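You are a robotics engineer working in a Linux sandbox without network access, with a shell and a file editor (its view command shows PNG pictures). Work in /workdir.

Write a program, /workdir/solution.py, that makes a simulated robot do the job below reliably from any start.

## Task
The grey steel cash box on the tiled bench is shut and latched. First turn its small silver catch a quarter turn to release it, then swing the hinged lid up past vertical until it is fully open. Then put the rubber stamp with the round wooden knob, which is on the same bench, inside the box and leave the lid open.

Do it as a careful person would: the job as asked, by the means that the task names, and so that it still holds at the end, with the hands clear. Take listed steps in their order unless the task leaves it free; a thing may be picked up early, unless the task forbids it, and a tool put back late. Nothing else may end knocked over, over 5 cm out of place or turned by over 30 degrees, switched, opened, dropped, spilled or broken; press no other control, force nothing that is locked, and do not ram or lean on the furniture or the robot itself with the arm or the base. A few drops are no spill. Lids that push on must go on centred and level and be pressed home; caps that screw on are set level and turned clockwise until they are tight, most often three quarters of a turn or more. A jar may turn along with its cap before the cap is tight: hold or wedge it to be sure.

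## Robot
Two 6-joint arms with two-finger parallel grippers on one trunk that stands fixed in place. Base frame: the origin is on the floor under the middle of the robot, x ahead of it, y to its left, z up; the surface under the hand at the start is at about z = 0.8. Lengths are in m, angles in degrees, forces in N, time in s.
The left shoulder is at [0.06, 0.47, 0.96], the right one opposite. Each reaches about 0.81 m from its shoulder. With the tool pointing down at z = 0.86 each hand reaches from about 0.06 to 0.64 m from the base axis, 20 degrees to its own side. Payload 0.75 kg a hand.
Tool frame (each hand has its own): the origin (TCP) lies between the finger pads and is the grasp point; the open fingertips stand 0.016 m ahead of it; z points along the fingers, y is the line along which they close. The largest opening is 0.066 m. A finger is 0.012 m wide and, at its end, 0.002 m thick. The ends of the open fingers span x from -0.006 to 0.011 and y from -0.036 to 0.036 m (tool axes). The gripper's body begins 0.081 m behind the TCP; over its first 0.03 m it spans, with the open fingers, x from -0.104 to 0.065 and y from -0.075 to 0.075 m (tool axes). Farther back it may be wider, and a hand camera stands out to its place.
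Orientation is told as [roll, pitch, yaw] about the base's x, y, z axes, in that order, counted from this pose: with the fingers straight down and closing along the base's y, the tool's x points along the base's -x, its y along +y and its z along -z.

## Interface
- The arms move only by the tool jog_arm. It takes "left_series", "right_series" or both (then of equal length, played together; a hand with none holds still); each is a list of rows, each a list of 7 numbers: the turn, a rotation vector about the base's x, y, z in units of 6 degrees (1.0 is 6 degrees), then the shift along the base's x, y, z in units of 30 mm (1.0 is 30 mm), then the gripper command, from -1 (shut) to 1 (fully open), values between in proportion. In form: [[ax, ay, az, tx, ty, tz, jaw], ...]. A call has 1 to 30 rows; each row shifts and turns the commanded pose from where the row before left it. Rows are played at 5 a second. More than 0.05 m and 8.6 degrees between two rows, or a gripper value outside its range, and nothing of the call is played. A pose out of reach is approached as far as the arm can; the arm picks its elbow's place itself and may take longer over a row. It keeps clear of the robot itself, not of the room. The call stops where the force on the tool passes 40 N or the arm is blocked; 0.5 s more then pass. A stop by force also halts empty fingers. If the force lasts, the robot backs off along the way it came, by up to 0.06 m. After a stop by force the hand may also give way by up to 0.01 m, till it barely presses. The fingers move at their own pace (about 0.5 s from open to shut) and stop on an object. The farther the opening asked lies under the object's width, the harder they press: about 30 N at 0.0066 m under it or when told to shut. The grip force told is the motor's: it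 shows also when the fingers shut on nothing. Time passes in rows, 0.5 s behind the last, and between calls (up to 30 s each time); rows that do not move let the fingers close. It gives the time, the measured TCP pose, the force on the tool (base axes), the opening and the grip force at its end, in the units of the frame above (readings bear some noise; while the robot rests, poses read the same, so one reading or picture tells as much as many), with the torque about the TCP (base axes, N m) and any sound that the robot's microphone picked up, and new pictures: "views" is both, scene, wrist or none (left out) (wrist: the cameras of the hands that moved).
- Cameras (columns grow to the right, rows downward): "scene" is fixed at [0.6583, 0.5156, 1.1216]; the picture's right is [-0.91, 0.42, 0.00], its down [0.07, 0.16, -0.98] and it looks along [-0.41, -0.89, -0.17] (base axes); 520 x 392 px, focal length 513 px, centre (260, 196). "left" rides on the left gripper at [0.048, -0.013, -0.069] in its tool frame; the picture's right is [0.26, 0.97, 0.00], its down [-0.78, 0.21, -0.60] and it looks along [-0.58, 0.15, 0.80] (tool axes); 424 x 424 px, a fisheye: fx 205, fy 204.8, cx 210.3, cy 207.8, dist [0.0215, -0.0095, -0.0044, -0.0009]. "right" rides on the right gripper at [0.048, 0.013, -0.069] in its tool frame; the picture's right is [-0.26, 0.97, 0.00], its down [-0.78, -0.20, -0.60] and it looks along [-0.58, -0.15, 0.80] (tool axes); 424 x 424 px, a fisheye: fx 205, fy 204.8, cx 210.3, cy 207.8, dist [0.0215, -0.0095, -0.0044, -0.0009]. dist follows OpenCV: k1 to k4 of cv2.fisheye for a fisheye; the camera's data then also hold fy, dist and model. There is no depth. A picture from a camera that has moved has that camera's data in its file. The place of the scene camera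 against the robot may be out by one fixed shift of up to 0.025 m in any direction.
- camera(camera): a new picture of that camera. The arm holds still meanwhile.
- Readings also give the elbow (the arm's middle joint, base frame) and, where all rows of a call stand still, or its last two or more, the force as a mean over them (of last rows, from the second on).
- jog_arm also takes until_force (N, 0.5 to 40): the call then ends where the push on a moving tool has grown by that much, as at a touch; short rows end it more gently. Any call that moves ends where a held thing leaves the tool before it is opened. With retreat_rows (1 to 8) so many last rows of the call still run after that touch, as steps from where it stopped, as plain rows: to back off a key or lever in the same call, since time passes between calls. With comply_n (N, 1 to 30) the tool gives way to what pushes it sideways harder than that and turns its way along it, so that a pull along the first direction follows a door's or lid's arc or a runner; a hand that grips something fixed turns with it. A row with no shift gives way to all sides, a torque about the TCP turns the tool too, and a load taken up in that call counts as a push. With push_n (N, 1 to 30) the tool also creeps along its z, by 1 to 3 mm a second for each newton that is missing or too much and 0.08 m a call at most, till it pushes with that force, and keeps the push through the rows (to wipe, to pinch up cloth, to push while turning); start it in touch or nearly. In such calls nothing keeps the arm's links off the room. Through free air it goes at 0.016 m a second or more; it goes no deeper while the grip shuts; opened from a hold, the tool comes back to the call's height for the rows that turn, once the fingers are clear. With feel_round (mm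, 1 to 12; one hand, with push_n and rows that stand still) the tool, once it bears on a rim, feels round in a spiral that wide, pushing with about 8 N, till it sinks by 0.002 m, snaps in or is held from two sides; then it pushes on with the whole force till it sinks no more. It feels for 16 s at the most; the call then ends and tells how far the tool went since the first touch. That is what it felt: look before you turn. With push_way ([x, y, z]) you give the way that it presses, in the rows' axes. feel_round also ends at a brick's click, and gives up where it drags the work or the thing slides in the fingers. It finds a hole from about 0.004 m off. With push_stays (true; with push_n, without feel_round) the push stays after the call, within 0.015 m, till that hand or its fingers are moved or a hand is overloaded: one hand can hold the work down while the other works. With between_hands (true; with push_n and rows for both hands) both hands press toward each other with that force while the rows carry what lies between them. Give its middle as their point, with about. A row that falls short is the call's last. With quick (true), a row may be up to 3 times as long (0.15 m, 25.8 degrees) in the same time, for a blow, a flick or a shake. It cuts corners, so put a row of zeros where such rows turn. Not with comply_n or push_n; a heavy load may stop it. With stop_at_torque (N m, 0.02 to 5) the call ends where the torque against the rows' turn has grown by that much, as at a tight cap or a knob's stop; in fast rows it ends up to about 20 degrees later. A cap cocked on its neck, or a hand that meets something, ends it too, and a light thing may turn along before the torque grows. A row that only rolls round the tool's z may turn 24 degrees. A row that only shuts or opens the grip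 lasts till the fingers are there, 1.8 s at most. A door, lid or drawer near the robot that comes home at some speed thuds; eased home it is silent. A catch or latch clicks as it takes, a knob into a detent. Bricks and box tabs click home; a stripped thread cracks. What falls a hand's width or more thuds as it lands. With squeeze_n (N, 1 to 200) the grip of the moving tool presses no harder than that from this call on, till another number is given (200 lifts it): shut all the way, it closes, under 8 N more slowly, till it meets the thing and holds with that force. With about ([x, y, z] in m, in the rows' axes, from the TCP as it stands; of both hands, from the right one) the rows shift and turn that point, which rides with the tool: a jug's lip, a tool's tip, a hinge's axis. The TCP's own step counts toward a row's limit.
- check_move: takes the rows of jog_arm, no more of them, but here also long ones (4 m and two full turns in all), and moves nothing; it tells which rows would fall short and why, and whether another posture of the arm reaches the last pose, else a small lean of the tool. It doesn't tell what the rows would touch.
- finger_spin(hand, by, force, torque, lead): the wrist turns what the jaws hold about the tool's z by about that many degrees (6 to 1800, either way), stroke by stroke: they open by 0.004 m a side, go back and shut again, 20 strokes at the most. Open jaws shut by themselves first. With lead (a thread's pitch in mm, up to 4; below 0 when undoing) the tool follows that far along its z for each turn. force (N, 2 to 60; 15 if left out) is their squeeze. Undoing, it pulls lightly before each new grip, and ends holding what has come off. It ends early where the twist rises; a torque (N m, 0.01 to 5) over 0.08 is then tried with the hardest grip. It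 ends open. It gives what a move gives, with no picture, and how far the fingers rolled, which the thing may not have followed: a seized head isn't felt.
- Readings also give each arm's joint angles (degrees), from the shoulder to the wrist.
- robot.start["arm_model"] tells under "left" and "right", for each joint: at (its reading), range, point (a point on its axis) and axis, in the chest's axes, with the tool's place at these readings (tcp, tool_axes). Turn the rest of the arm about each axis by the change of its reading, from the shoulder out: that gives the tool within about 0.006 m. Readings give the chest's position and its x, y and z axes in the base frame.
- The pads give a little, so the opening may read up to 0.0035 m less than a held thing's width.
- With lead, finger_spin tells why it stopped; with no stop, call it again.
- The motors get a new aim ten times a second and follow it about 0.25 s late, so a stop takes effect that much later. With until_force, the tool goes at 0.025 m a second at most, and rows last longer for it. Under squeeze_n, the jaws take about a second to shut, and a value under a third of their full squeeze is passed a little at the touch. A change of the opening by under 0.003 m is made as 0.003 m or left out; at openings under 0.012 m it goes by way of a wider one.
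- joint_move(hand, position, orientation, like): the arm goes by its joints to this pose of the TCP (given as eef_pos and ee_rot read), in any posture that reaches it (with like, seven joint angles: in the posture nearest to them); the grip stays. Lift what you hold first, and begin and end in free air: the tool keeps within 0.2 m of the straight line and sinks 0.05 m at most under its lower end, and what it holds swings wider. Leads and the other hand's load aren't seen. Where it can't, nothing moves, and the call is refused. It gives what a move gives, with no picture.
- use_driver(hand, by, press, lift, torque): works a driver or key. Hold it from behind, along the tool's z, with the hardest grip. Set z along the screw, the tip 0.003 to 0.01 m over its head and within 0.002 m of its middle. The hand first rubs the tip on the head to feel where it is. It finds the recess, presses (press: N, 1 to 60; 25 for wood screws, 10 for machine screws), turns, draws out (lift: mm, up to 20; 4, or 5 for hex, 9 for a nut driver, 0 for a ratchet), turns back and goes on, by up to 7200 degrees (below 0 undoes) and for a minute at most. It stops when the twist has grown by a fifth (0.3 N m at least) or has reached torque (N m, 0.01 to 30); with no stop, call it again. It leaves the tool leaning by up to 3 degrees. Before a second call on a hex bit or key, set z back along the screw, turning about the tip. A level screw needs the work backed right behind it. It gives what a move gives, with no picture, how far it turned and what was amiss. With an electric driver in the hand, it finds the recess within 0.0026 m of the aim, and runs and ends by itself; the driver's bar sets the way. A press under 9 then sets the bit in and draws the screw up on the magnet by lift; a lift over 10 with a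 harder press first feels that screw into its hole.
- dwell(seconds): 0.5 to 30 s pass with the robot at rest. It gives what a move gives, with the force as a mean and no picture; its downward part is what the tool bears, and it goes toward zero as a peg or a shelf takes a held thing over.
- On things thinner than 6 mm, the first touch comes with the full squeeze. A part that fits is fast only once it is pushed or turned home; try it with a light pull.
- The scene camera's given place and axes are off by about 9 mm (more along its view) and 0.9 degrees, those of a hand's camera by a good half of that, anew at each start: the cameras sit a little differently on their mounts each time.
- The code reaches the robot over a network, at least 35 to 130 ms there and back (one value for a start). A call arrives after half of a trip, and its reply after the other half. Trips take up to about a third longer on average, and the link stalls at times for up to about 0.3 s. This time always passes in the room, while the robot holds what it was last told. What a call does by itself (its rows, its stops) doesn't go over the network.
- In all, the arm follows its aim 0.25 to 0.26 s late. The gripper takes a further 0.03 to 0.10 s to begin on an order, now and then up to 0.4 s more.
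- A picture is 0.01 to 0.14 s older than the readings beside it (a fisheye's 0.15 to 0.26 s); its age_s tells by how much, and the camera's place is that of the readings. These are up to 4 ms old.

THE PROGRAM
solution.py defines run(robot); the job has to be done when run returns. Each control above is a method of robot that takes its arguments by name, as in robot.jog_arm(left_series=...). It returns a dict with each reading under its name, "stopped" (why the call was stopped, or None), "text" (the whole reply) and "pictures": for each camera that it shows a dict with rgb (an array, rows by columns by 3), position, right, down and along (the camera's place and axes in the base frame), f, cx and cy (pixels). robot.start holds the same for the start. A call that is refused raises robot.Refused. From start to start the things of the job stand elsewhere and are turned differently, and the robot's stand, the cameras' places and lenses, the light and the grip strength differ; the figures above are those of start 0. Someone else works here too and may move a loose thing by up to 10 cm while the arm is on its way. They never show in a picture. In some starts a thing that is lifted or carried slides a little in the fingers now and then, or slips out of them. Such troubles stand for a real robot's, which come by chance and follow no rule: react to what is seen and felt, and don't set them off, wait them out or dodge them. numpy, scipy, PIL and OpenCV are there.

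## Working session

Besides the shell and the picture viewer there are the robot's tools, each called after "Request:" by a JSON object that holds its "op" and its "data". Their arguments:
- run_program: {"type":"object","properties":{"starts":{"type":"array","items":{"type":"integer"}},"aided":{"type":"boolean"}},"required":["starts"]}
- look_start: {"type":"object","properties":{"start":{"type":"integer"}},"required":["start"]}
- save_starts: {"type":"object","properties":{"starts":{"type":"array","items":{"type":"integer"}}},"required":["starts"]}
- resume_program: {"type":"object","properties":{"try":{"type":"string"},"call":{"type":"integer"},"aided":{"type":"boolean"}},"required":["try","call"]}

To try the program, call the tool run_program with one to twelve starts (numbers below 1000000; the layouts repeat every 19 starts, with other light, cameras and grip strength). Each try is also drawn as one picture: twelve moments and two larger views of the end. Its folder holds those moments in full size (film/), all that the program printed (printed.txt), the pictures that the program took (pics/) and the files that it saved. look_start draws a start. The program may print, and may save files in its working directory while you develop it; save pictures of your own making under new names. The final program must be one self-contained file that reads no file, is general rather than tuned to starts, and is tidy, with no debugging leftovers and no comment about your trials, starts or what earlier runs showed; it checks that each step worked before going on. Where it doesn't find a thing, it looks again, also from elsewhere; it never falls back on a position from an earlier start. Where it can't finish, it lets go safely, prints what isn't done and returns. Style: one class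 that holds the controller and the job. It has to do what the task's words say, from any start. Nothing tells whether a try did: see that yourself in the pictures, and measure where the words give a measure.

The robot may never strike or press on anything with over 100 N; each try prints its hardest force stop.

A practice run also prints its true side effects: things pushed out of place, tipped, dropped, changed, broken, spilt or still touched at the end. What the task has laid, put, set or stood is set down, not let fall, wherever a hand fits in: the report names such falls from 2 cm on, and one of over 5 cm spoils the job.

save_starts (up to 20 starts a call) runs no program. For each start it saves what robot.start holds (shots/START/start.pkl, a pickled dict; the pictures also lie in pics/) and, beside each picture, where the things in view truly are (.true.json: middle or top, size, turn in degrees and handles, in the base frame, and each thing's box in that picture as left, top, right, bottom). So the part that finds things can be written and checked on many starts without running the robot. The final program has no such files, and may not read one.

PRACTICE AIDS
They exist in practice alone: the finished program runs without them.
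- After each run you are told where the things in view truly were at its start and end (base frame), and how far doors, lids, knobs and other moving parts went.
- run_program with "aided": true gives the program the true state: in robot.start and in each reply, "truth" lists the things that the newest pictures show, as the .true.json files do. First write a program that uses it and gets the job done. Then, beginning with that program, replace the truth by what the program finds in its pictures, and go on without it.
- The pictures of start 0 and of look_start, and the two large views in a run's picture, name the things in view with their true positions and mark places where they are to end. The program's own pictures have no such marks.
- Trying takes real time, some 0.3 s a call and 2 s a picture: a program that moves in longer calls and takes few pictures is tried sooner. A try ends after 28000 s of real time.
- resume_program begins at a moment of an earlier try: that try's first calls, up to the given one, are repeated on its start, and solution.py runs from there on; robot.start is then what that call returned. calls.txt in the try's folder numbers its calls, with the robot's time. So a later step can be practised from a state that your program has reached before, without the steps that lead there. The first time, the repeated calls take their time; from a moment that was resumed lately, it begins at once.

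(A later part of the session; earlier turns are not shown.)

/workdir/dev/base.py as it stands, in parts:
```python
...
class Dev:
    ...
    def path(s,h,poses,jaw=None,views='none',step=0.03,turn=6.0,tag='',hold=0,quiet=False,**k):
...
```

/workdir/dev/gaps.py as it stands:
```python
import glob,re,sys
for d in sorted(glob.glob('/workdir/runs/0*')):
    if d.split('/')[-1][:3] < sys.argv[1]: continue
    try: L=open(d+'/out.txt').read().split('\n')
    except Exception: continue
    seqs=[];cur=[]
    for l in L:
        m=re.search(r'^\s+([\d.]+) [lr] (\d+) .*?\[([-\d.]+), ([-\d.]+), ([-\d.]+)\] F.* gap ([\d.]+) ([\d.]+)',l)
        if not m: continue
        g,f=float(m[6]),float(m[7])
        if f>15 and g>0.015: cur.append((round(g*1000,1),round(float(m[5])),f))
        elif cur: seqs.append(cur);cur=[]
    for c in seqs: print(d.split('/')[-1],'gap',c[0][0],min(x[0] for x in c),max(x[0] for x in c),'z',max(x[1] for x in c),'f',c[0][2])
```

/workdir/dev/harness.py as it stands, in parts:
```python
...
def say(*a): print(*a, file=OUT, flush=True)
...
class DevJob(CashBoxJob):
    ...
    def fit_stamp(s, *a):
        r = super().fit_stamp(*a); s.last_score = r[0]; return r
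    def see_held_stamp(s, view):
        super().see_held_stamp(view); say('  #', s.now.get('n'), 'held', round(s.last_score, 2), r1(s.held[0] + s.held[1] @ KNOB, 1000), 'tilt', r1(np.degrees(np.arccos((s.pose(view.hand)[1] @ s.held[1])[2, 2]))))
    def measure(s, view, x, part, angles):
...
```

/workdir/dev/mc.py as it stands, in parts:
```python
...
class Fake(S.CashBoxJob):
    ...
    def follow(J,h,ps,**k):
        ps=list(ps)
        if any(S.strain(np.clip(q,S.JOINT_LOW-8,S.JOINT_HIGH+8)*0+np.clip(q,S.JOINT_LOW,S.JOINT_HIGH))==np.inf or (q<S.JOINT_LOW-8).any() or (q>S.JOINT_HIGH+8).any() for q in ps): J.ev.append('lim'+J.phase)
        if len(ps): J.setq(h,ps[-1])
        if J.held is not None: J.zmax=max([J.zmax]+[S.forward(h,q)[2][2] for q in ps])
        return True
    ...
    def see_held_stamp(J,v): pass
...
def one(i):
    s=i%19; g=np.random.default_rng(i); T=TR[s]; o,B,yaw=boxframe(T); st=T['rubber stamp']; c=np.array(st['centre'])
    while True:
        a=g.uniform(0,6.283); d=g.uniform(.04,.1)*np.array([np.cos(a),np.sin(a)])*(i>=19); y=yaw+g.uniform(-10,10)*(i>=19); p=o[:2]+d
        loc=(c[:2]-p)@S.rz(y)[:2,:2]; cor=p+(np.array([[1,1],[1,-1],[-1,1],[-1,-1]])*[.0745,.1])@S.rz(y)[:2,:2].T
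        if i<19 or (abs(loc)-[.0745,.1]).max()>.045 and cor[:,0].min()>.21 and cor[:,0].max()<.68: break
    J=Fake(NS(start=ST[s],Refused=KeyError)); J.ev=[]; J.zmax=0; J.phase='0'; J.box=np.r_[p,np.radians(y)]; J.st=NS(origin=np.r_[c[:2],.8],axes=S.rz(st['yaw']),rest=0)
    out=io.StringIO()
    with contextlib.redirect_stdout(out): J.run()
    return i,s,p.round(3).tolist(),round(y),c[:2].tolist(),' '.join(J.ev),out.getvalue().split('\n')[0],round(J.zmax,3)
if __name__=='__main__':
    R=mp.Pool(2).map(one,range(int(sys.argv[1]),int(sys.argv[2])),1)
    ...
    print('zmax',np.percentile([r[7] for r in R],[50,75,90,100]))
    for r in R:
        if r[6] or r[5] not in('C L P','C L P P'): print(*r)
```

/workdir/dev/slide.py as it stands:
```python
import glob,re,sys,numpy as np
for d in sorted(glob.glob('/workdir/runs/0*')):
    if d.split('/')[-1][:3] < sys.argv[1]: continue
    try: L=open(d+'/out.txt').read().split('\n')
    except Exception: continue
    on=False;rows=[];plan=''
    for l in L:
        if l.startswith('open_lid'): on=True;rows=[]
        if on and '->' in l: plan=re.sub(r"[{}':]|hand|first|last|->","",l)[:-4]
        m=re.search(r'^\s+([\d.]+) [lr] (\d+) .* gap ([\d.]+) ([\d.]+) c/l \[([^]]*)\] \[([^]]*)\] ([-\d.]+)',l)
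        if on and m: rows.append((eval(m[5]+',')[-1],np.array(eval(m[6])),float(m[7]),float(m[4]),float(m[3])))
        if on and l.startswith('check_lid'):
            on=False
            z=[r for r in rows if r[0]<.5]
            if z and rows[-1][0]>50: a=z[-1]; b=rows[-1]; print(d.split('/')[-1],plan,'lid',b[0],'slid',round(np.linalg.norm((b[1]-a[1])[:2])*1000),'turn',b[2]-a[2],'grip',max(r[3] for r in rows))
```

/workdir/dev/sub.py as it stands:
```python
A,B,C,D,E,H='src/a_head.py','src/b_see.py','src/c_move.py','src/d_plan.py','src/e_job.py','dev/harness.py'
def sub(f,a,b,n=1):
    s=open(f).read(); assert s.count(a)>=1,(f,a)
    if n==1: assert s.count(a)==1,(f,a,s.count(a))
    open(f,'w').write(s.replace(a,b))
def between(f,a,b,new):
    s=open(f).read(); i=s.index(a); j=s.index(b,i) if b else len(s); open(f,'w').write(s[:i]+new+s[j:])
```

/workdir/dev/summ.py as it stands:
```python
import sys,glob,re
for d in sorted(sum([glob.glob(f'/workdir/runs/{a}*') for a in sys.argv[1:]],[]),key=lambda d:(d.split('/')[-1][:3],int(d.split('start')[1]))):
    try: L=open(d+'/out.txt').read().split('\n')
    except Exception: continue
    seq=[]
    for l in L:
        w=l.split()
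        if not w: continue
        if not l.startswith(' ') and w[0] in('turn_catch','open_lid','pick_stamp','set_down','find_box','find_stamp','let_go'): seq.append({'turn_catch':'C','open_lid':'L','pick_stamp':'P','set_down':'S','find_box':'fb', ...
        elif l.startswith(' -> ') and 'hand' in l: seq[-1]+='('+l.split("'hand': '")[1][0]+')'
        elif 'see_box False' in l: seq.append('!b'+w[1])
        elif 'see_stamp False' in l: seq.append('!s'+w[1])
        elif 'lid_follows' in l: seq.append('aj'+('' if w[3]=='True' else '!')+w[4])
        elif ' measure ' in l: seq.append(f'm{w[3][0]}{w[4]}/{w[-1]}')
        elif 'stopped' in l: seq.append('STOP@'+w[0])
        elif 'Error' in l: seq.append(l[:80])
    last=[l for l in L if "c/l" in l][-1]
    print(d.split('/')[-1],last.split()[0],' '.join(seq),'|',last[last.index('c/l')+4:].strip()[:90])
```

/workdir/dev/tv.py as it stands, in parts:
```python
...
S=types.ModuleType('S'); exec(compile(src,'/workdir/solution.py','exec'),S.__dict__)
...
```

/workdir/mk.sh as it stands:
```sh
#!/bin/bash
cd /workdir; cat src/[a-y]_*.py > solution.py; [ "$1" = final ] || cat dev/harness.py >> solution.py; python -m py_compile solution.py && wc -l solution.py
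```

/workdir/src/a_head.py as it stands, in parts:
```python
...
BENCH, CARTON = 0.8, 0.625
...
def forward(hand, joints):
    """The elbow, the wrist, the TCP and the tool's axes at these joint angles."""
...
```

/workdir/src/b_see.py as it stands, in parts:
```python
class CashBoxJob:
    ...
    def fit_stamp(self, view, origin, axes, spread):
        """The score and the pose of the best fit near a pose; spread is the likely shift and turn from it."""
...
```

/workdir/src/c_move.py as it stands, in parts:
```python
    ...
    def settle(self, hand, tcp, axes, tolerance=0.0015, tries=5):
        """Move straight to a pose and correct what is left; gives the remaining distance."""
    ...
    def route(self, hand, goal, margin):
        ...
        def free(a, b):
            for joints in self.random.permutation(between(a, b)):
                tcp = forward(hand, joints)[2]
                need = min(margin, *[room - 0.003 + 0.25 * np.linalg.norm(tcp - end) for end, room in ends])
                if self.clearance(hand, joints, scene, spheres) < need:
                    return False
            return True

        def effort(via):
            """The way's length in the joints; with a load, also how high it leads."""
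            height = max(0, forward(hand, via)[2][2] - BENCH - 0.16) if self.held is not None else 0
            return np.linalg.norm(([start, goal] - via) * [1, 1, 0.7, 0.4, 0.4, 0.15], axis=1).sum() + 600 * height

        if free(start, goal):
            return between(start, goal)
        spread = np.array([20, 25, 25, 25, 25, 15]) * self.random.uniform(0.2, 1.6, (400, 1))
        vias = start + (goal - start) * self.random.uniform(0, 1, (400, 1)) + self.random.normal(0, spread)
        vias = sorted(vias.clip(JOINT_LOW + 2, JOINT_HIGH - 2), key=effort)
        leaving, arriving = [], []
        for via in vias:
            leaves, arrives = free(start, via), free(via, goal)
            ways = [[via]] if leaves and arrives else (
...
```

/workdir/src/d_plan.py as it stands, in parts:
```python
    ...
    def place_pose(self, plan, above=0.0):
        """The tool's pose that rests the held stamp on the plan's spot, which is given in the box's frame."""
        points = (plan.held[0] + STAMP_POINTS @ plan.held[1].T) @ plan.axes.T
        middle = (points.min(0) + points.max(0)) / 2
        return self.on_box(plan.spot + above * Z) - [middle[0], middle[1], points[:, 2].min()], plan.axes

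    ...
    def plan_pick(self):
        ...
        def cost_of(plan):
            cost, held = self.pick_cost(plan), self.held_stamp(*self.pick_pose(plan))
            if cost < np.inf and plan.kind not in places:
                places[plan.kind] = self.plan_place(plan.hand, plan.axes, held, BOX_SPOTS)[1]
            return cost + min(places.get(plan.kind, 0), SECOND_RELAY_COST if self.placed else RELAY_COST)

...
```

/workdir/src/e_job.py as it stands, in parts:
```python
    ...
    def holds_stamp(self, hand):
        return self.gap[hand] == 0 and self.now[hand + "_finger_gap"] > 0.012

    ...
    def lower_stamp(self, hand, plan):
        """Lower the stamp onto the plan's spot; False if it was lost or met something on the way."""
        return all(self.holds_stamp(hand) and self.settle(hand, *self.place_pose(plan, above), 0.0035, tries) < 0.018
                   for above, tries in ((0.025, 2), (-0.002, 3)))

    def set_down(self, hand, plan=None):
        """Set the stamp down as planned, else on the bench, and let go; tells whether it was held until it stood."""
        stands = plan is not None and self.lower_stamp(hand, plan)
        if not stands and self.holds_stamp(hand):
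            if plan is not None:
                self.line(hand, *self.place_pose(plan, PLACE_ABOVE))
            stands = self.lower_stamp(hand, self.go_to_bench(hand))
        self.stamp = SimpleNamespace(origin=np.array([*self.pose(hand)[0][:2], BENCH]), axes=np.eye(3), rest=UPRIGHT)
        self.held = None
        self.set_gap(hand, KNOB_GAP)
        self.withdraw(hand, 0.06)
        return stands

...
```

```bash
cd /workdir && python dev/summ.py 026; python dev/gaps.py 026; python dev/slide.py 026; for s in 110 53; do sed -n '/^plan_pick/,/^check_lid/p' runs/026_start$s/out.txt | cut -c1-200 | grep -v settle | sed 's/c\/l.*st \[/st [/' ; done
```

```text
026_start0 201.1 fs fb C(r) STOP@57.3 mc90/90.0 L(r) aj0.73 ml100/100.0(r) P S ml100/100.0 LETGO | [90.0, 100.0] [0.476, 0.009, 0.834] 163.0 0 st [0.471, -0.014, 0.841] 0
026_start2 219.0 fs fb C(r) mc90/90.0 L(l) aj0.78 ml100/100.0 !s17 fs(r) P S ml100/100.0 LETGO | [90.0, 100.0] [0.46, 0.028, 0.834] -137.0 0 st [0.443, 0.016, 0.841] 0
026_start3 219.2 fs fb C(r) mc90/90.0 L(l) aj0.78 ml100/100.0 !s17 fs(l) P S ml100/100.0 LETGO | [90.0, 100.0] [0.519, 0.073, 0.834] -174.0 0 st [0.528, 0.072, 0.841] 0
026_start4 200.0 fs fb C(r) mc90/90.0 L(r) aj0.74 ml100/100.0 !s17 fs(r) P S ml100/100.0 LETGO | [90.0, 100.0] [0.43, 0.075, 0.834] -100.0 0 st [0.399, 0.063, 0.841] 0
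026_start18 305.8 fs fb C(l) !b7 fb C(l) mc90/90.0 L(l) aj0.77 ml100/100.0 !s21 fs(r) P S ml100/100.0 !s28 fs(l) P S ml100/100.0 LETGO | [90.0, 100.0] [0.547, 0.101, 0.834] -170.0 0 st [0.55, 0.101, 0.841] 0
026_start34 248.2 fs fb C(r) !b7 fb C(r) mc90/90.0 L(r) aj0.83 ml100/100.0(r) P S ml100/100.0 LETGO | [90.0, 100.0] [0.446, -0.094, 0.834] 114.0 0 st [0.452, -0.096, 0.841] 0
026_start53 234.0 fs fb C(r) mc93/90.0 L(l) aj0.75 ml100/100.0 !s17 fs !s18(r) P S ml100/100.0 LETGO | [90.0, 100.0] [0.356, -0.068, 0.834] 114.0 0 st [0.351, -0.102, 0.841] 0
026_start110 262.4 fs fb C(r) mc90/90.0 L(l) aj0.75 ml102/100.0 !s17 fs !s18(r) P(r) P(r) P S ml100/100.0 LETGO | [90.0, 100.0] [0.358, -0.068, 0.834] 114.0 0 st [0.353, -0.101, 0.841] 0
026_start0 gap 27.8 27.5 27.8 z 962 f 30.4
026_start110 gap 28.2 28.0 28.2 z 1041 f 33.3
026_start18 gap 27.4 27.4 27.4 z 914 f 33.1
026_start18 gap 27.4 27.0 27.4 z 959 f 33.5
026_start2 gap 27.0 26.8 27.0 z 962 f 32.6
026_start3 gap 28.5 28.5 28.5 z 969 f 33.0
026_start34 gap 29.6 29.5 29.6 z 963 f 33.4
026_start4 gap 27.3 27.3 27.3 z 909 f 26.2
026_start4 gap 27.3 27.3 27.3 z 962 f 26.0
026_start53 gap 28.6 28.1 28.6 z 1040 f 33.2
026_start0    right, flip -1,  [35, -10],  [45, -30], slide 0 lid 100.0 slid 1 turn 0.0 grip 0.7
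026_start110    left, flip -1,  [35, 20],  [25, 0], slide 0 lid 100.0 slid 0 turn 0.0 grip 1.0
026_start18    left, flip 1,  [35, 0],  [45, 30], slide 0 lid 100.0 slid 0 turn 0.0 grip 0.9
026_start2    left, flip 1,  [35, 30],  [55, 30], slide 0 lid 100.0 slid 0 turn 0.0 grip 1.0
026_start3    left, flip 1,  [35, 0],  [45, 30], slide 0 lid 100.0 slid 0 turn 0.0 grip 0.5
026_start34    right, flip -1,  [35, -30],  [55, -20], slide 0 lid 100.0 slid 0 turn 0.0 grip 0.3
026_start4    right, flip 1,  [35, 0],  [15, 0], slide 0 lid 100.0 slid 4 turn -1.0 grip 0.6
026_start53    left, flip -1,  [35, 20],  [25, 0], slide 0 lid 100.0 slid 0 turn 0.0 grip 0.4
plan_pick
 -> {'hand': 'right', 'kind': ('right', 30, -1, True)} 1.2
pick_stamp
    153.4 r 23  [350.6, -290.0, 934.5] F [2.0, 1.7, 6.9] 0.26 gap 0.0522 0.1 st [0.33, -0.235, 0.839] 0  
    154.7 r 3  [351.9, -290.1, 934.1] F [1.0, 1.2, 6.9] 0.16 gap 0.0522 0.1 st [0.33, -0.235, 0.839] 0  
    155.7 r 2  [353.4, -290.3, 937.1] F [14.0, 4.2, -2.0] 0.16 gap 0.0522 0.1 st [0.33, -0.235, 0.839] 0  
    156.6 r 1  [353.3, -290.3, 937.1] F [13.1, 4.3, -1.7] 0.15 gap 0.0522 0.1 st [0.33, -0.235, 0.839] 0  
  # 20 see_stamp True [319.0, -243.4, 836.8] 0 0.94 err [-11.0, -8.4, -2.2]
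    158.0 r 3  [339.9, -285.0, 936.7] F [15.1, 3.1, -1.1] 0.26 gap 0.0522 0.1 st [0.33, -0.235, 0.839] 0  
    158.8 r 1  [339.7, -285.0, 936.6] F [14.4, 2.3, -0.7] 0.3 gap 0.0522 0.0 st [0.33, -0.235, 0.839] 0  
  # 21 see_stamp True [319.1, -242.9, 835.3] 0 0.94 err [-10.9, -7.9, -3.7]
    160.3 r 3  [332.6, -274.1, 909.2] F [1.5, -0.5, 8.8] 0.21 gap 0.0522 0.1 st [0.33, -0.235, 0.839] 0  
    161.3 r 2  [335.5, -273.2, 910.1] F [0.2, -1.3, -8.4] -0.01 gap 0.0522 0.0 st [0.33, -0.235, 0.839] 0  
    162.2 r 1  [335.8, -273.0, 910.6] F [5.0, 0.3, -6.1] 0.15 gap 0.0522 0.0 st [0.33, -0.235, 0.839] 0  
  # 22 see_stamp True [320.2, -240.5, 836.0] 0 0.95 err [-9.8, -5.5, -3.0]
    163.6 r 3  [339.7, -285.0, 933.7] F [-0.3, 0.4, -10.0] -0.18 gap 0.0522 0.1 st [0.33, -0.235, 0.839] 0  
    164.5 r 1  [339.9, -284.9, 934.1] F [-0.4, 2.2, -10.2] -0.16 gap 0.0522 0.0 st [0.33, -0.235, 0.839] 0  
  # 23 see_stamp True [318.8, -242.9, 836.1] 0 0.94 err [-11.2, -7.9, -2.9]
plan_pick
 -> {'hand': 'right', 'kind': ('right', 30, -1, True)} 1.6
pick_stamp
    168.8 r 9  [318.4, -287.5, 935.7] F [14.2, 2.6, -1.2] 0.22 gap 0.0522 0.0 st [0.33, -0.235, 0.839] 0  
    169.8 r 2  [314.6, -288.1, 928.9] F [0.2, 2.3, 5.9] -0.14 gap 0.0522 0.0 st [0.33, -0.235, 0.839] 0  
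    170.8 r 2  [316.3, -288.8, 935.9] F [5.3, 2.8, -5.6] 0.22 gap 0.0522 0.0 st [0.33, -0.235, 0.839] 0  
    171.7 r 1  [316.5, -288.7, 936.4] F [6.6, 2.5, -5.5] 0.22 gap 0.0522 0.0 st [0.33, -0.235, 0.839] 0  
  # 24 see_stamp True [318.0, -239.1, 834.6] 0 0.94 err [-12.0, -4.1, -4.4]
    172.9 r 2  [318.1, -283.5, 928.3] F [-9.2, -5.6, 0.0] 0.2 gap 0.0522 0.0 st [0.33, -0.235, 0.839] 0  
    174.1 r 2  [316.8, -285.0, 934.7] F [13.0, 5.7, -3.1] -0.1 gap 0.0522 0.0 st [0.33, -0.235, 0.839] 0  
    174.9 r 1  [316.6, -285.5, 934.5] F [12.6, 5.5, -3.8] -0.08 gap 0.0522 0.0 st [0.33, -0.235, 0.839] 0  
  # 25 see_stamp True [318.1, -239.4, 836.1] 0 0.95 err [-11.9, -4.4, -2.9]
    176.3 r 3  [318.7, -271.5, 909.8] F [2.4, -1.3, 7.8] 0.19 gap 0.0522 0.1 st [0.33, -0.235, 0.839] 0  
    177.4 r 2  [316.2, -272.8, 913.8] F [12.5, 6.9, -3.5] 0.08 gap 0.0522 0.0 st [0.33, -0.235, 0.839] 0  
    178.2 r 1  [316.0, -273.0, 913.9] F [11.9, 6.2, -3.6] 0.11 gap 0.0522 0.0 st [0.33, -0.235, 0.839] 0  
  # 26 see_stamp True [319.6, -237.2, 837.5] 0 0.95 err [-10.4, -2.2, -1.5]
    179.7 r 3  [315.9, -283.6, 934.9] F [0.4, 1.7, -11.6] -0.18 gap 0.0522 0.1 st [0.33, -0.235, 0.839] 0  
    180.5 r 1  [316.2, -283.5, 935.2] F [1.7, 1.1, -10.3] -0.18 gap 0.0522 0.0 st [0.33, -0.235, 0.839] 0  
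  # 27 see_stamp True [318.6, -239.5, 836.8] 0 0.94 err [-11.4, -4.5, -2.2]
plan_pick
 -> {'hand': 'right', 'kind': ('right', 40, -1, True)} 1.6
pick_stamp
    183.8 l 4  [310.9, 376.5, 1054.7] F [-0.3, -0.5, 7.9] 0.0 gap 0.0499 0.0 st [0.33, -0.235, 0.839] 0  
    186.1 r 8  [331.7, -297.9, 919.8] F [-11.0, 0.2, -0.1] -0.1 gap 0.0522 0.1 st [0.33, -0.235, 0.839] 0  
    187.1 r 2  [333.7, -296.6, 930.2] F [0.0, -1.5, -8.5] 0.07 gap 0.0522 0.0 st [0.33, -0.235, 0.839] 0  
    188.2 r 2  [331.6, -296.5, 926.2] F [0.6, 1.3, 3.9] -0.18 gap 0.0522 0.0 st [0.33, -0.235, 0.839] 0  
    189.0 r 1  [331.2, -296.6, 925.7] F [-3.4, 1.0, 3.3] -0.22 gap 0.0522 0.1 st [0.33, -0.235, 0.839] 0  
  # 28 see_stamp True [313.8, -238.8, 835.5] 0 0.92 err [-16.2, -3.8, -3.5]
    190.3 r 2  [329.8, -296.2, 929.2] F [14.5, 1.1, -3.7] 0.16 gap 0.0522 0.0 st [0.33, -0.235, 0.839] 0  
    191.3 r 2  [326.8, -296.4, 924.1] F [0.3, 0.3, 6.7] -0.12 gap 0.0522 0.0 st [0.33, -0.235, 0.839] 0  
    192.2 r 1  [326.6, -296.4, 923.9] F [1.3, 1.3, 4.8] -0.15 gap 0.0522 0.0 st [0.33, -0.235, 0.839] 0  
  # 29 see_stamp True [314.3, -238.5, 835.5] 0 0.92 err [-15.7, -3.5, -3.5]
    193.6 r 3  [325.3, -281.4, 905.3] F [2.8, -1.7, 6.4] 0.26 gap 0.0522 0.0 st [0.33, -0.235, 0.839] 0  
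    194.5 r 1  [325.0, -281.3, 905.0] F [1.9, -0.6, 6.5] 0.26 gap 0.0522 0.0 st [0.33, -0.235, 0.839] 0  
  # 30 see_stamp True [315.2, -236.8, 836.2] 0 0.94 err [-14.8, -1.8, -2.8]
    195.9 r 3  [323.4, -266.3, 892.0] F [3.1, -1.7, 6.3] 0.24 gap 0.0522 0.0 st [0.33, -0.235, 0.839] 0  
    196.8 r 1  [323.1, -266.3, 891.8] F [2.6, -1.9, 7.1] 0.25 gap 0.0522 0.1 st [0.33, -0.235, 0.839] 0  
  # 31 see_stamp True [316.4, -234.7, 835.4] 0 0.94 err [-13.6, 0.3, -3.6]
    198.6 r 5  [317.1, -234.8, 855.4] F [2.4, -1.2, 7.8] 0.23 gap 0.0522 0.0 st [0.33, -0.235, 0.839] 0  
    200.3 r 4  [316.7, -234.8, 854.9] F [0.4, -0.7, 4.3] 0.09 gap 0.0282 33.3 st [0.326, -0.236, 0.839] 0  
    202.1 r 6  [320.4, -246.2, 908.8] F [-0.4, 1.6, -11.7] -0.23 gap 0.0282 32.3 st [0.329, -0.245, 0.895] 2  
    202.9 r 1  [321.0, -245.9, 909.4] F [-0.8, 1.5, -10.8] -0.23 gap 0.0282 33.0 st [0.329, -0.245, 0.896] 2  
  # 32 held 0.28 [2.3, 0.3, 0.7] tilt 2.7
carry_stamp right
    211.0 r 30  [524.9, -301.7, 1030.5] F [-14.9, -6.0, -4.3] -0.07 gap 0.0282 33.4 st [0.544, -0.301, 1.03] 86  
    217.6 r 30  [481.6, -66.6, 1040.7] F [13.7, 15.9, -1.2] 0.14 gap 0.0282 33.0 st [0.486, -0.059, 1.025] 51  
    220.5 r 11  [347.4, -103.1, 950.8] F [8.7, 17.3, -4.3] 0.19 gap 0.0282 33.3 st [0.345, -0.112, 0.922] 1  
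    221.5 r 2  [346.4, -99.2, 956.2] F [4.8, 12.9, -3.3] -0.14 gap 0.0282 33.4 st [0.344, -0.107, 0.928] 3  
    222.4 r 1  [346.3, -99.2, 956.3] F [4.2, 13.5, -3.8] -0.19 gap 0.0282 33.0 st [0.344, -0.107, 0.928] 3  
  # 33 held 0.27 [2.5, 0.2, 1.0] tilt 1.1
  # 33 see_box True lid 102 [0.75, 0.76, 85] [368.2, -68.4] 115 err [7.7, 4.5] 1.1 arm [-0.5, -3.7, -4.5] [1.8, 2.0, -2.2] 0.0
    225.2 r 2  [352.8, -92.8, 958.1] F [-7.1, -15.6, -1.7] 0.22 gap 0.0282 33.0 st [0.351, -0.101, 0.929] 2  
    226.2 r 2  [351.9, -91.3, 961.4] F [0.2, -3.3, -8.1] 0.24 gap 0.0282 33.2 st [0.35, -0.099, 0.933] 2  
    227.0 r 1  [352.0, -91.1, 961.8] F [0.6, -2.9, -7.9] 0.24 gap 0.0282 32.8 st [0.35, -0.099, 0.933] 2  
  # 34 held 0.27 [2.5, 0.2, 1.0] tilt 1.0
  # 34 see_box True lid 102 [0.78, 0.78, 84] [368.2, -68.3] 115 err [7.6, 4.6] 1.0 arm [-0.6, -3.8, -4.9] [2.1, 1.9, -2.2] 0.0
    229.6 r 1  [351.8, -90.2, 963.1] F [0.3, -1.6, -7.0] 0.24 gap 0.0282 32.6 st [0.35, -0.098, 0.934] 2  
set_down right
    231.7 r 7  [349.2, -91.6, 889.2] F [-0.4, 2.6, 5.6] -0.3 gap 0.0282 33.0 st [0.348, -0.102, 0.861] 2  
    232.7 r 2  [352.5, -92.2, 891.5] F [-6.0, -15.2, 1.0] 0.25 gap 0.0282 32.9 st [0.351, -0.103, 0.863] 2  
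    234.0 r 3  [353.3, -90.6, 870.3] F [-0.4, 2.1, 10.1] -0.3 gap 0.0282 33.4 st [0.352, -0.102, 0.842] 2  
    235.0 r 2  [353.8, -90.4, 870.2] F [-4.7, -9.4, 13.2] -0.27 gap 0.0282 32.7 st [0.353, -0.102, 0.842] 2  
    236.1 r 2  [354.5, -89.0, 868.9] F [-4.0, -12.1, 14.0] -0.01 gap 0.028 33.3 st [0.353, -0.101, 0.841] 1  
    237.7 r 4  [351.0, -89.4, 858.1] F [-0.5, -2.5, 5.9] -0.07 gap 0.052 0.0 st [0.353, -0.101, 0.841] 0  
    239.6 r 6  [310.5, -91.2, 904.2] F [5.7, 12.5, -7.2] 0.28 gap 0.052 0.0 st [0.353, -0.101, 0.841] 0  
check_lid
plan_pick
 -> {'hand': 'right', 'kind': ('right', 30, -1, True)} 1.6
pick_stamp
    153.5 r 29  [336.7, -294.4, 932.9] F [1.8, 1.4, 8.4] 0.17 gap 0.0523 0.0 st [0.33, -0.235, 0.839] 0  
    154.7 r 3  [340.0, -293.8, 940.9] F [13.8, 5.4, -2.8] -0.11 gap 0.0523 0.0 st [0.33, -0.235, 0.839] 0  
    155.7 r 2  [337.1, -295.8, 931.8] F [-1.2, -1.9, 3.6] 0.0 gap 0.0523 0.0 st [0.33, -0.235, 0.839] 0  
    156.7 r 2  [337.5, -294.1, 935.7] F [2.7, 0.5, -7.8] 0.19 gap 0.0523 0.1 st [0.33, -0.235, 0.839] 0  
    157.5 r 1  [337.8, -294.0, 936.1] F [1.9, 0.7, -8.1] 0.17 gap 0.0523 0.1 st [0.33, -0.235, 0.839] 0  
  # 20 see_stamp True [317.7, -240.9, 836.1] 0 0.95 err [-12.3, -5.9, -2.9]
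    158.7 r 2  [327.6, -285.0, 934.8] F [15.9, 2.3, -0.6] 0.26 gap 0.0523 0.0 st [0.33, -0.235, 0.839] 0  
    159.5 r 1  [327.2, -285.0, 934.5] F [14.5, 3.6, -1.0] 0.27 gap 0.0523 0.1 st [0.33, -0.235, 0.839] 0  
  # 21 see_stamp True [318.3, -240.0, 836.1] 0 0.95 err [-11.7, -5.0, -2.9]
    160.9 r 3  [324.5, -273.5, 906.1] F [3.1, -0.8, 7.7] 0.17 gap 0.0523 0.1 st [0.33, -0.235, 0.839] 0  
    161.9 r 2  [323.1, -271.4, 912.8] F [3.9, 0.9, -8.6] -0.02 gap 0.0523 0.0 st [0.33, -0.235, 0.839] 0  
    162.7 r 1  [323.4, -271.0, 913.6] F [2.0, 0.6, -7.6] -0.05 gap 0.0523 0.1 st [0.33, -0.235, 0.839] 0  
  # 22 see_stamp True [319.4, -238.1, 836.1] 0 0.96 err [-10.6, -3.1, -2.9]
    164.1 r 3  [325.5, -262.7, 889.5] F [2.8, -1.3, 7.3] 0.24 gap 0.0523 0.1 st [0.33, -0.235, 0.839] 0  
    165.1 r 2  [323.7, -259.3, 895.4] F [0.8, 0.0, -10.8] -0.12 gap 0.0523 0.0 st [0.33, -0.235, 0.839] 0  
    165.9 r 1  [323.9, -259.1, 895.8] F [1.0, 0.7, -9.3] -0.08 gap 0.0523 0.1 st [0.33, -0.235, 0.839] 0  
  # 23 see_stamp True [320.0, -236.8, 836.8] 0 0.96 err [-10.0, -1.8, -2.2]
    167.7 r 5  [320.2, -238.6, 853.3] F [2.7, 0.8, 8.4] 0.22 gap 0.0523 0.0 st [0.33, -0.235, 0.839] 0  
    168.7 r 2  [319.5, -236.7, 855.2] F [-1.2, -0.2, -10.1] -0.15 gap 0.0523 0.0 st [0.33, -0.235, 0.839] 0  
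    169.9 r 2  [323.0, -235.7, 858.6] F [-0.9, 0.2, -8.9] 0.26 gap 0.0523 0.0 st [0.33, -0.235, 0.839] 0  
    171.1 r 2  [323.5, -238.7, 858.8] F [5.8, 5.9, -6.8] -0.19 gap 0.0523 0.1 st [0.33, -0.235, 0.839] 0  
    172.1 r 2  [320.5, -235.4, 856.4] F [4.2, -0.2, 6.9] 0.2 gap 0.0523 0.0 st [0.33, -0.235, 0.839] 0  
    173.7 r 4  [320.3, -235.2, 856.0] F [0.8, -2.4, 7.3] 0.11 gap 0.0286 33.2 st [0.327, -0.235, 0.839] 0  
    175.5 r 6  [322.8, -245.9, 910.2] F [-0.2, 1.7, -11.6] -0.21 gap 0.0286 32.6 st [0.328, -0.244, 0.895] 1  
    176.3 r 1  [323.1, -245.9, 910.5] F [-0.2, 1.7, -10.8] -0.18 gap 0.0286 33.3 st [0.328, -0.244, 0.895] 1  
  # 24 held 0.26 [2.8, 0.0, -1.0] tilt 7.0
carry_stamp right
    183.8 r 30  [149.9, -216.8, 1040.5] F [1.3, 0.8, -9.6] -0.1 gap 0.0286 33.4 st [0.144, -0.208, 1.023] 16  
    190.7 r 30  [325.5, -131.6, 956.4] F [-6.3, -13.4, -0.7] -0.26 gap 0.0286 33.0 st [0.321, -0.133, 0.929] 13  
    192.9 r 8  [351.3, -100.0, 945.9] F [-5.7, -13.3, 0.3] -0.22 gap 0.0286 33.1 st [0.35, -0.107, 0.917] 5  
    193.9 r 2  [349.6, -101.8, 958.1] F [7.2, 17.2, -1.8] -0.18 gap 0.0286 33.5 st [0.349, -0.108, 0.929] 6  
    194.9 r 2  [348.6, -100.2, 955.6] F [-5.5, -10.0, -0.4] -0.2 gap 0.0286 32.9 st [0.348, -0.106, 0.927] 6  
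    195.7 r 1  [348.6, -100.0, 955.5] F [-4.8, -9.7, 1.3] -0.17 gap 0.0286 33.3 st [0.348, -0.106, 0.927] 6  
  # 25 held 0.26 [3.1, 0.1, -1.7] tilt 1.4
  # 25 see_box True lid 100 [0.85, 0.86, 81] [367.0, -68.0] 115 err [5.1, 3.6] 0.3 arm [0.5, -4.0, -2.5] [2.1, 3.7, -2.2] 0.0
    198.4 r 2  [350.5, -92.8, 958.3] F [-4.9, -15.8, -1.5] 0.11 gap 0.0286 33.0 st [0.351, -0.1, 0.929] 7  
    199.2 r 1  [350.6, -92.6, 958.4] F [-5.3, -14.4, -2.0] 0.1 gap 0.0286 33.3 st [0.351, -0.1, 0.929] 7  
  # 26 held 0.26 [3.4, 0.2, -2.4] tilt 0.7
  # 26 see_box True lid 100 [0.75, 0.76, 80] [366.6, -67.8] 115 err [4.7, 3.8] -0.0 arm [0.4, -4.2, -3.1] [2.3, 4.0, -2.3] 0.0
    201.8 r 1  [350.5, -91.9, 958.9] F [-5.2, -12.4, -0.9] 0.13 gap 0.0286 32.7 st [0.351, -0.099, 0.93] 7  
set_down right
    203.8 r 6  [348.2, -91.5, 886.2] F [1.4, 4.3, 5.5] -0.25 gap 0.0286 32.8 st [0.349, -0.101, 0.858] 7  
    205.1 r 3  [350.9, -89.0, 870.1] F [-3.7, -10.3, 14.3] -0.23 gap 0.0283 33.1 st [0.351, -0.1, 0.842] 6  
    206.2 r 2  [354.7, -88.6, 869.5] F [-5.5, -18.1, 18.5] 0.51 gap 0.0281 33.2 st [0.354, -0.1, 0.842] 2  
    207.1 r 2  [355.0, -88.6, 869.5] F [5.4, -1.8, 27.6] 0.08 gap 0.0281 33.3 st [0.354, -0.1, 0.841] 2  
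    208.7 r 4  [345.7, -93.0, 847.9] F [2.5, -0.2, 10.1] -0.07 gap 0.052 0.0 st [0.355, -0.1, 0.841] 0  
    210.5 r 6  [307.6, -88.8, 891.4] F [1.9, -1.7, -10.2] 0.24 gap 0.0523 0.2 st [0.351, -0.102, 0.841] 0  
check_lid
```

View /workdir/runs/026_start110/film.png

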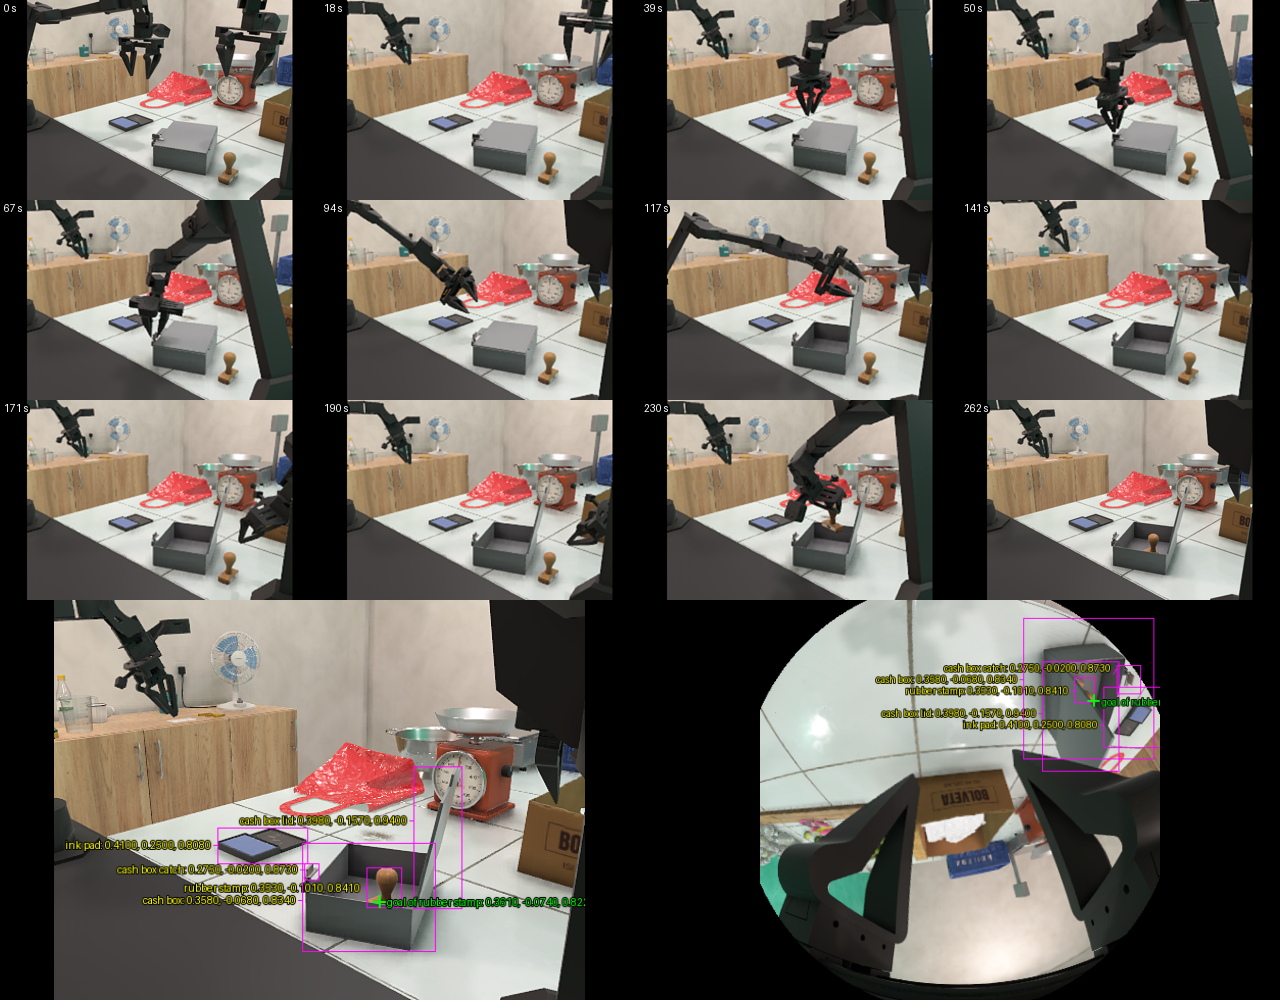

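```bash
cd /workdir && python - <<'EOF'
import sys; sys.path.insert(0,'dev')
from sub import *
between(C,'''        def effort(via):''','''        if free(start, goal):''','''        def effort(via):
            """The way's length in the joints; with a load, also how high it leads and how far it tips the load."""
            length = np.linalg.norm(([start, goal] - via) * [1, 1, 0.7, 0.4, 0.4, 0.15], axis=1).sum()
            if self.held is None:
                return length
            tcp, axes = forward(hand, via)[2:]
            return length + 600 * max(0, tcp[2] - BENCH - 0.16) - 60 * axes[2] @ forward(hand, start)[3][2]

''')
sub(D,'''            return cost + min(places''','''            return 2 * cost + min(places''')
between(E,'''        return all(self.holds_stamp(hand) and self.settle''','''    def set_down''','''        return all(self.holds_stamp(hand) and self.settle(hand, *self.place_pose(plan, above), 0.0035, 2) < 0.018
                   for above in (0.025, -0.002))

''')
sub(H,'''r = super().fit_stamp(*a); s.last_score = r[0]; return r''','''r = super().fit_stamp(*a); s.last_score = max(getattr(s, 'last_score', 0), r[0]); return r''')
sub(H,'''        super().see_held_stamp(view); say(''','''        s.last_score = 0; super().see_held_stamp(view); say(''')
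s=open('dev/mc.py').read()
s=s.replace("        if J.held is not None: J.zmax=","        if J.held is not None: J.tilt=max([J.tilt]+[np.degrees(np.arccos(min(1,(S.forward(h,q)[3]@J.held[1])[2,2]))) for q in ps])\n        if J.held is not None: J.zmax=")
s=s.replace("J.zmax=0;","J.zmax=0; J.tilt=0;").replace("round(J.zmax,3)\n","round(J.zmax,3),round(J.tilt)\n").replace("    for r in R:\n","    print('tilt',np.percentile([r[8] for r in R],[50,75,90,95,100]))\n    for r in R:\n")
open('dev/mc.py','w').write(s)
EOF
awk 'length>120' src/*.py; time python dev/mc.py 0 285
```

```text
Counter({('C L P', ''): 239, ('C L P P', ''): 46})
zmax [0.975 0.987 1.038 1.207]
tilt [13.  20.  33.6 50.8 98. ]
real	7m28.457s
user	14m36.282s
sys	0m0.242s
```

```bash
cd /workdir && ./mk.sh final && python - <<'EOF'
import ast,re
s=open('solution.py').read(); t=ast.parse(s)
print('classes',[n.name for n in t.body if isinstance(n,ast.ClassDef)])
for w in ('truth','open(','pickle','aided','start 0','trial','debug','TODO','time.'):
    print(w,[l.strip()[:80] for l in s.split('\n') if w in l][:3])
names=[n.name for n in ast.walk(t) if isinstance(n,ast.FunctionDef)]+[x.id for n in t.body if isinstance(n,ast.Assign) for tt in n.targets for x in ast.walk(tt) if isinstance(x,ast.Name)]
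print('unused',[n for n in set(names) if len(re.findall(r'\b'+n+r'\b',s))<2])
print('prints',[l.strip() for l in s.split('\n') if 'print(' in l], 'maxlen',max(map(len,s.split('\n'))))
EOF
python -m pyflakes solution.py 2>&1 | head; md5sum solution.py
```

```text
1423 solution.py
classes ['CashBoxJob']
truth []
open( []
pickle []
aided []
start 0 []
trial []
debug []
TODO []
time. []
unused ['__init__']
prints ['print(f"Stopped: {trouble}")', 'print(f"Not done: {name}")'] maxlen 120
python3.13: No module named pyflakes
506c45bf00675481c61d4ff57123d0dd  solution.py
```

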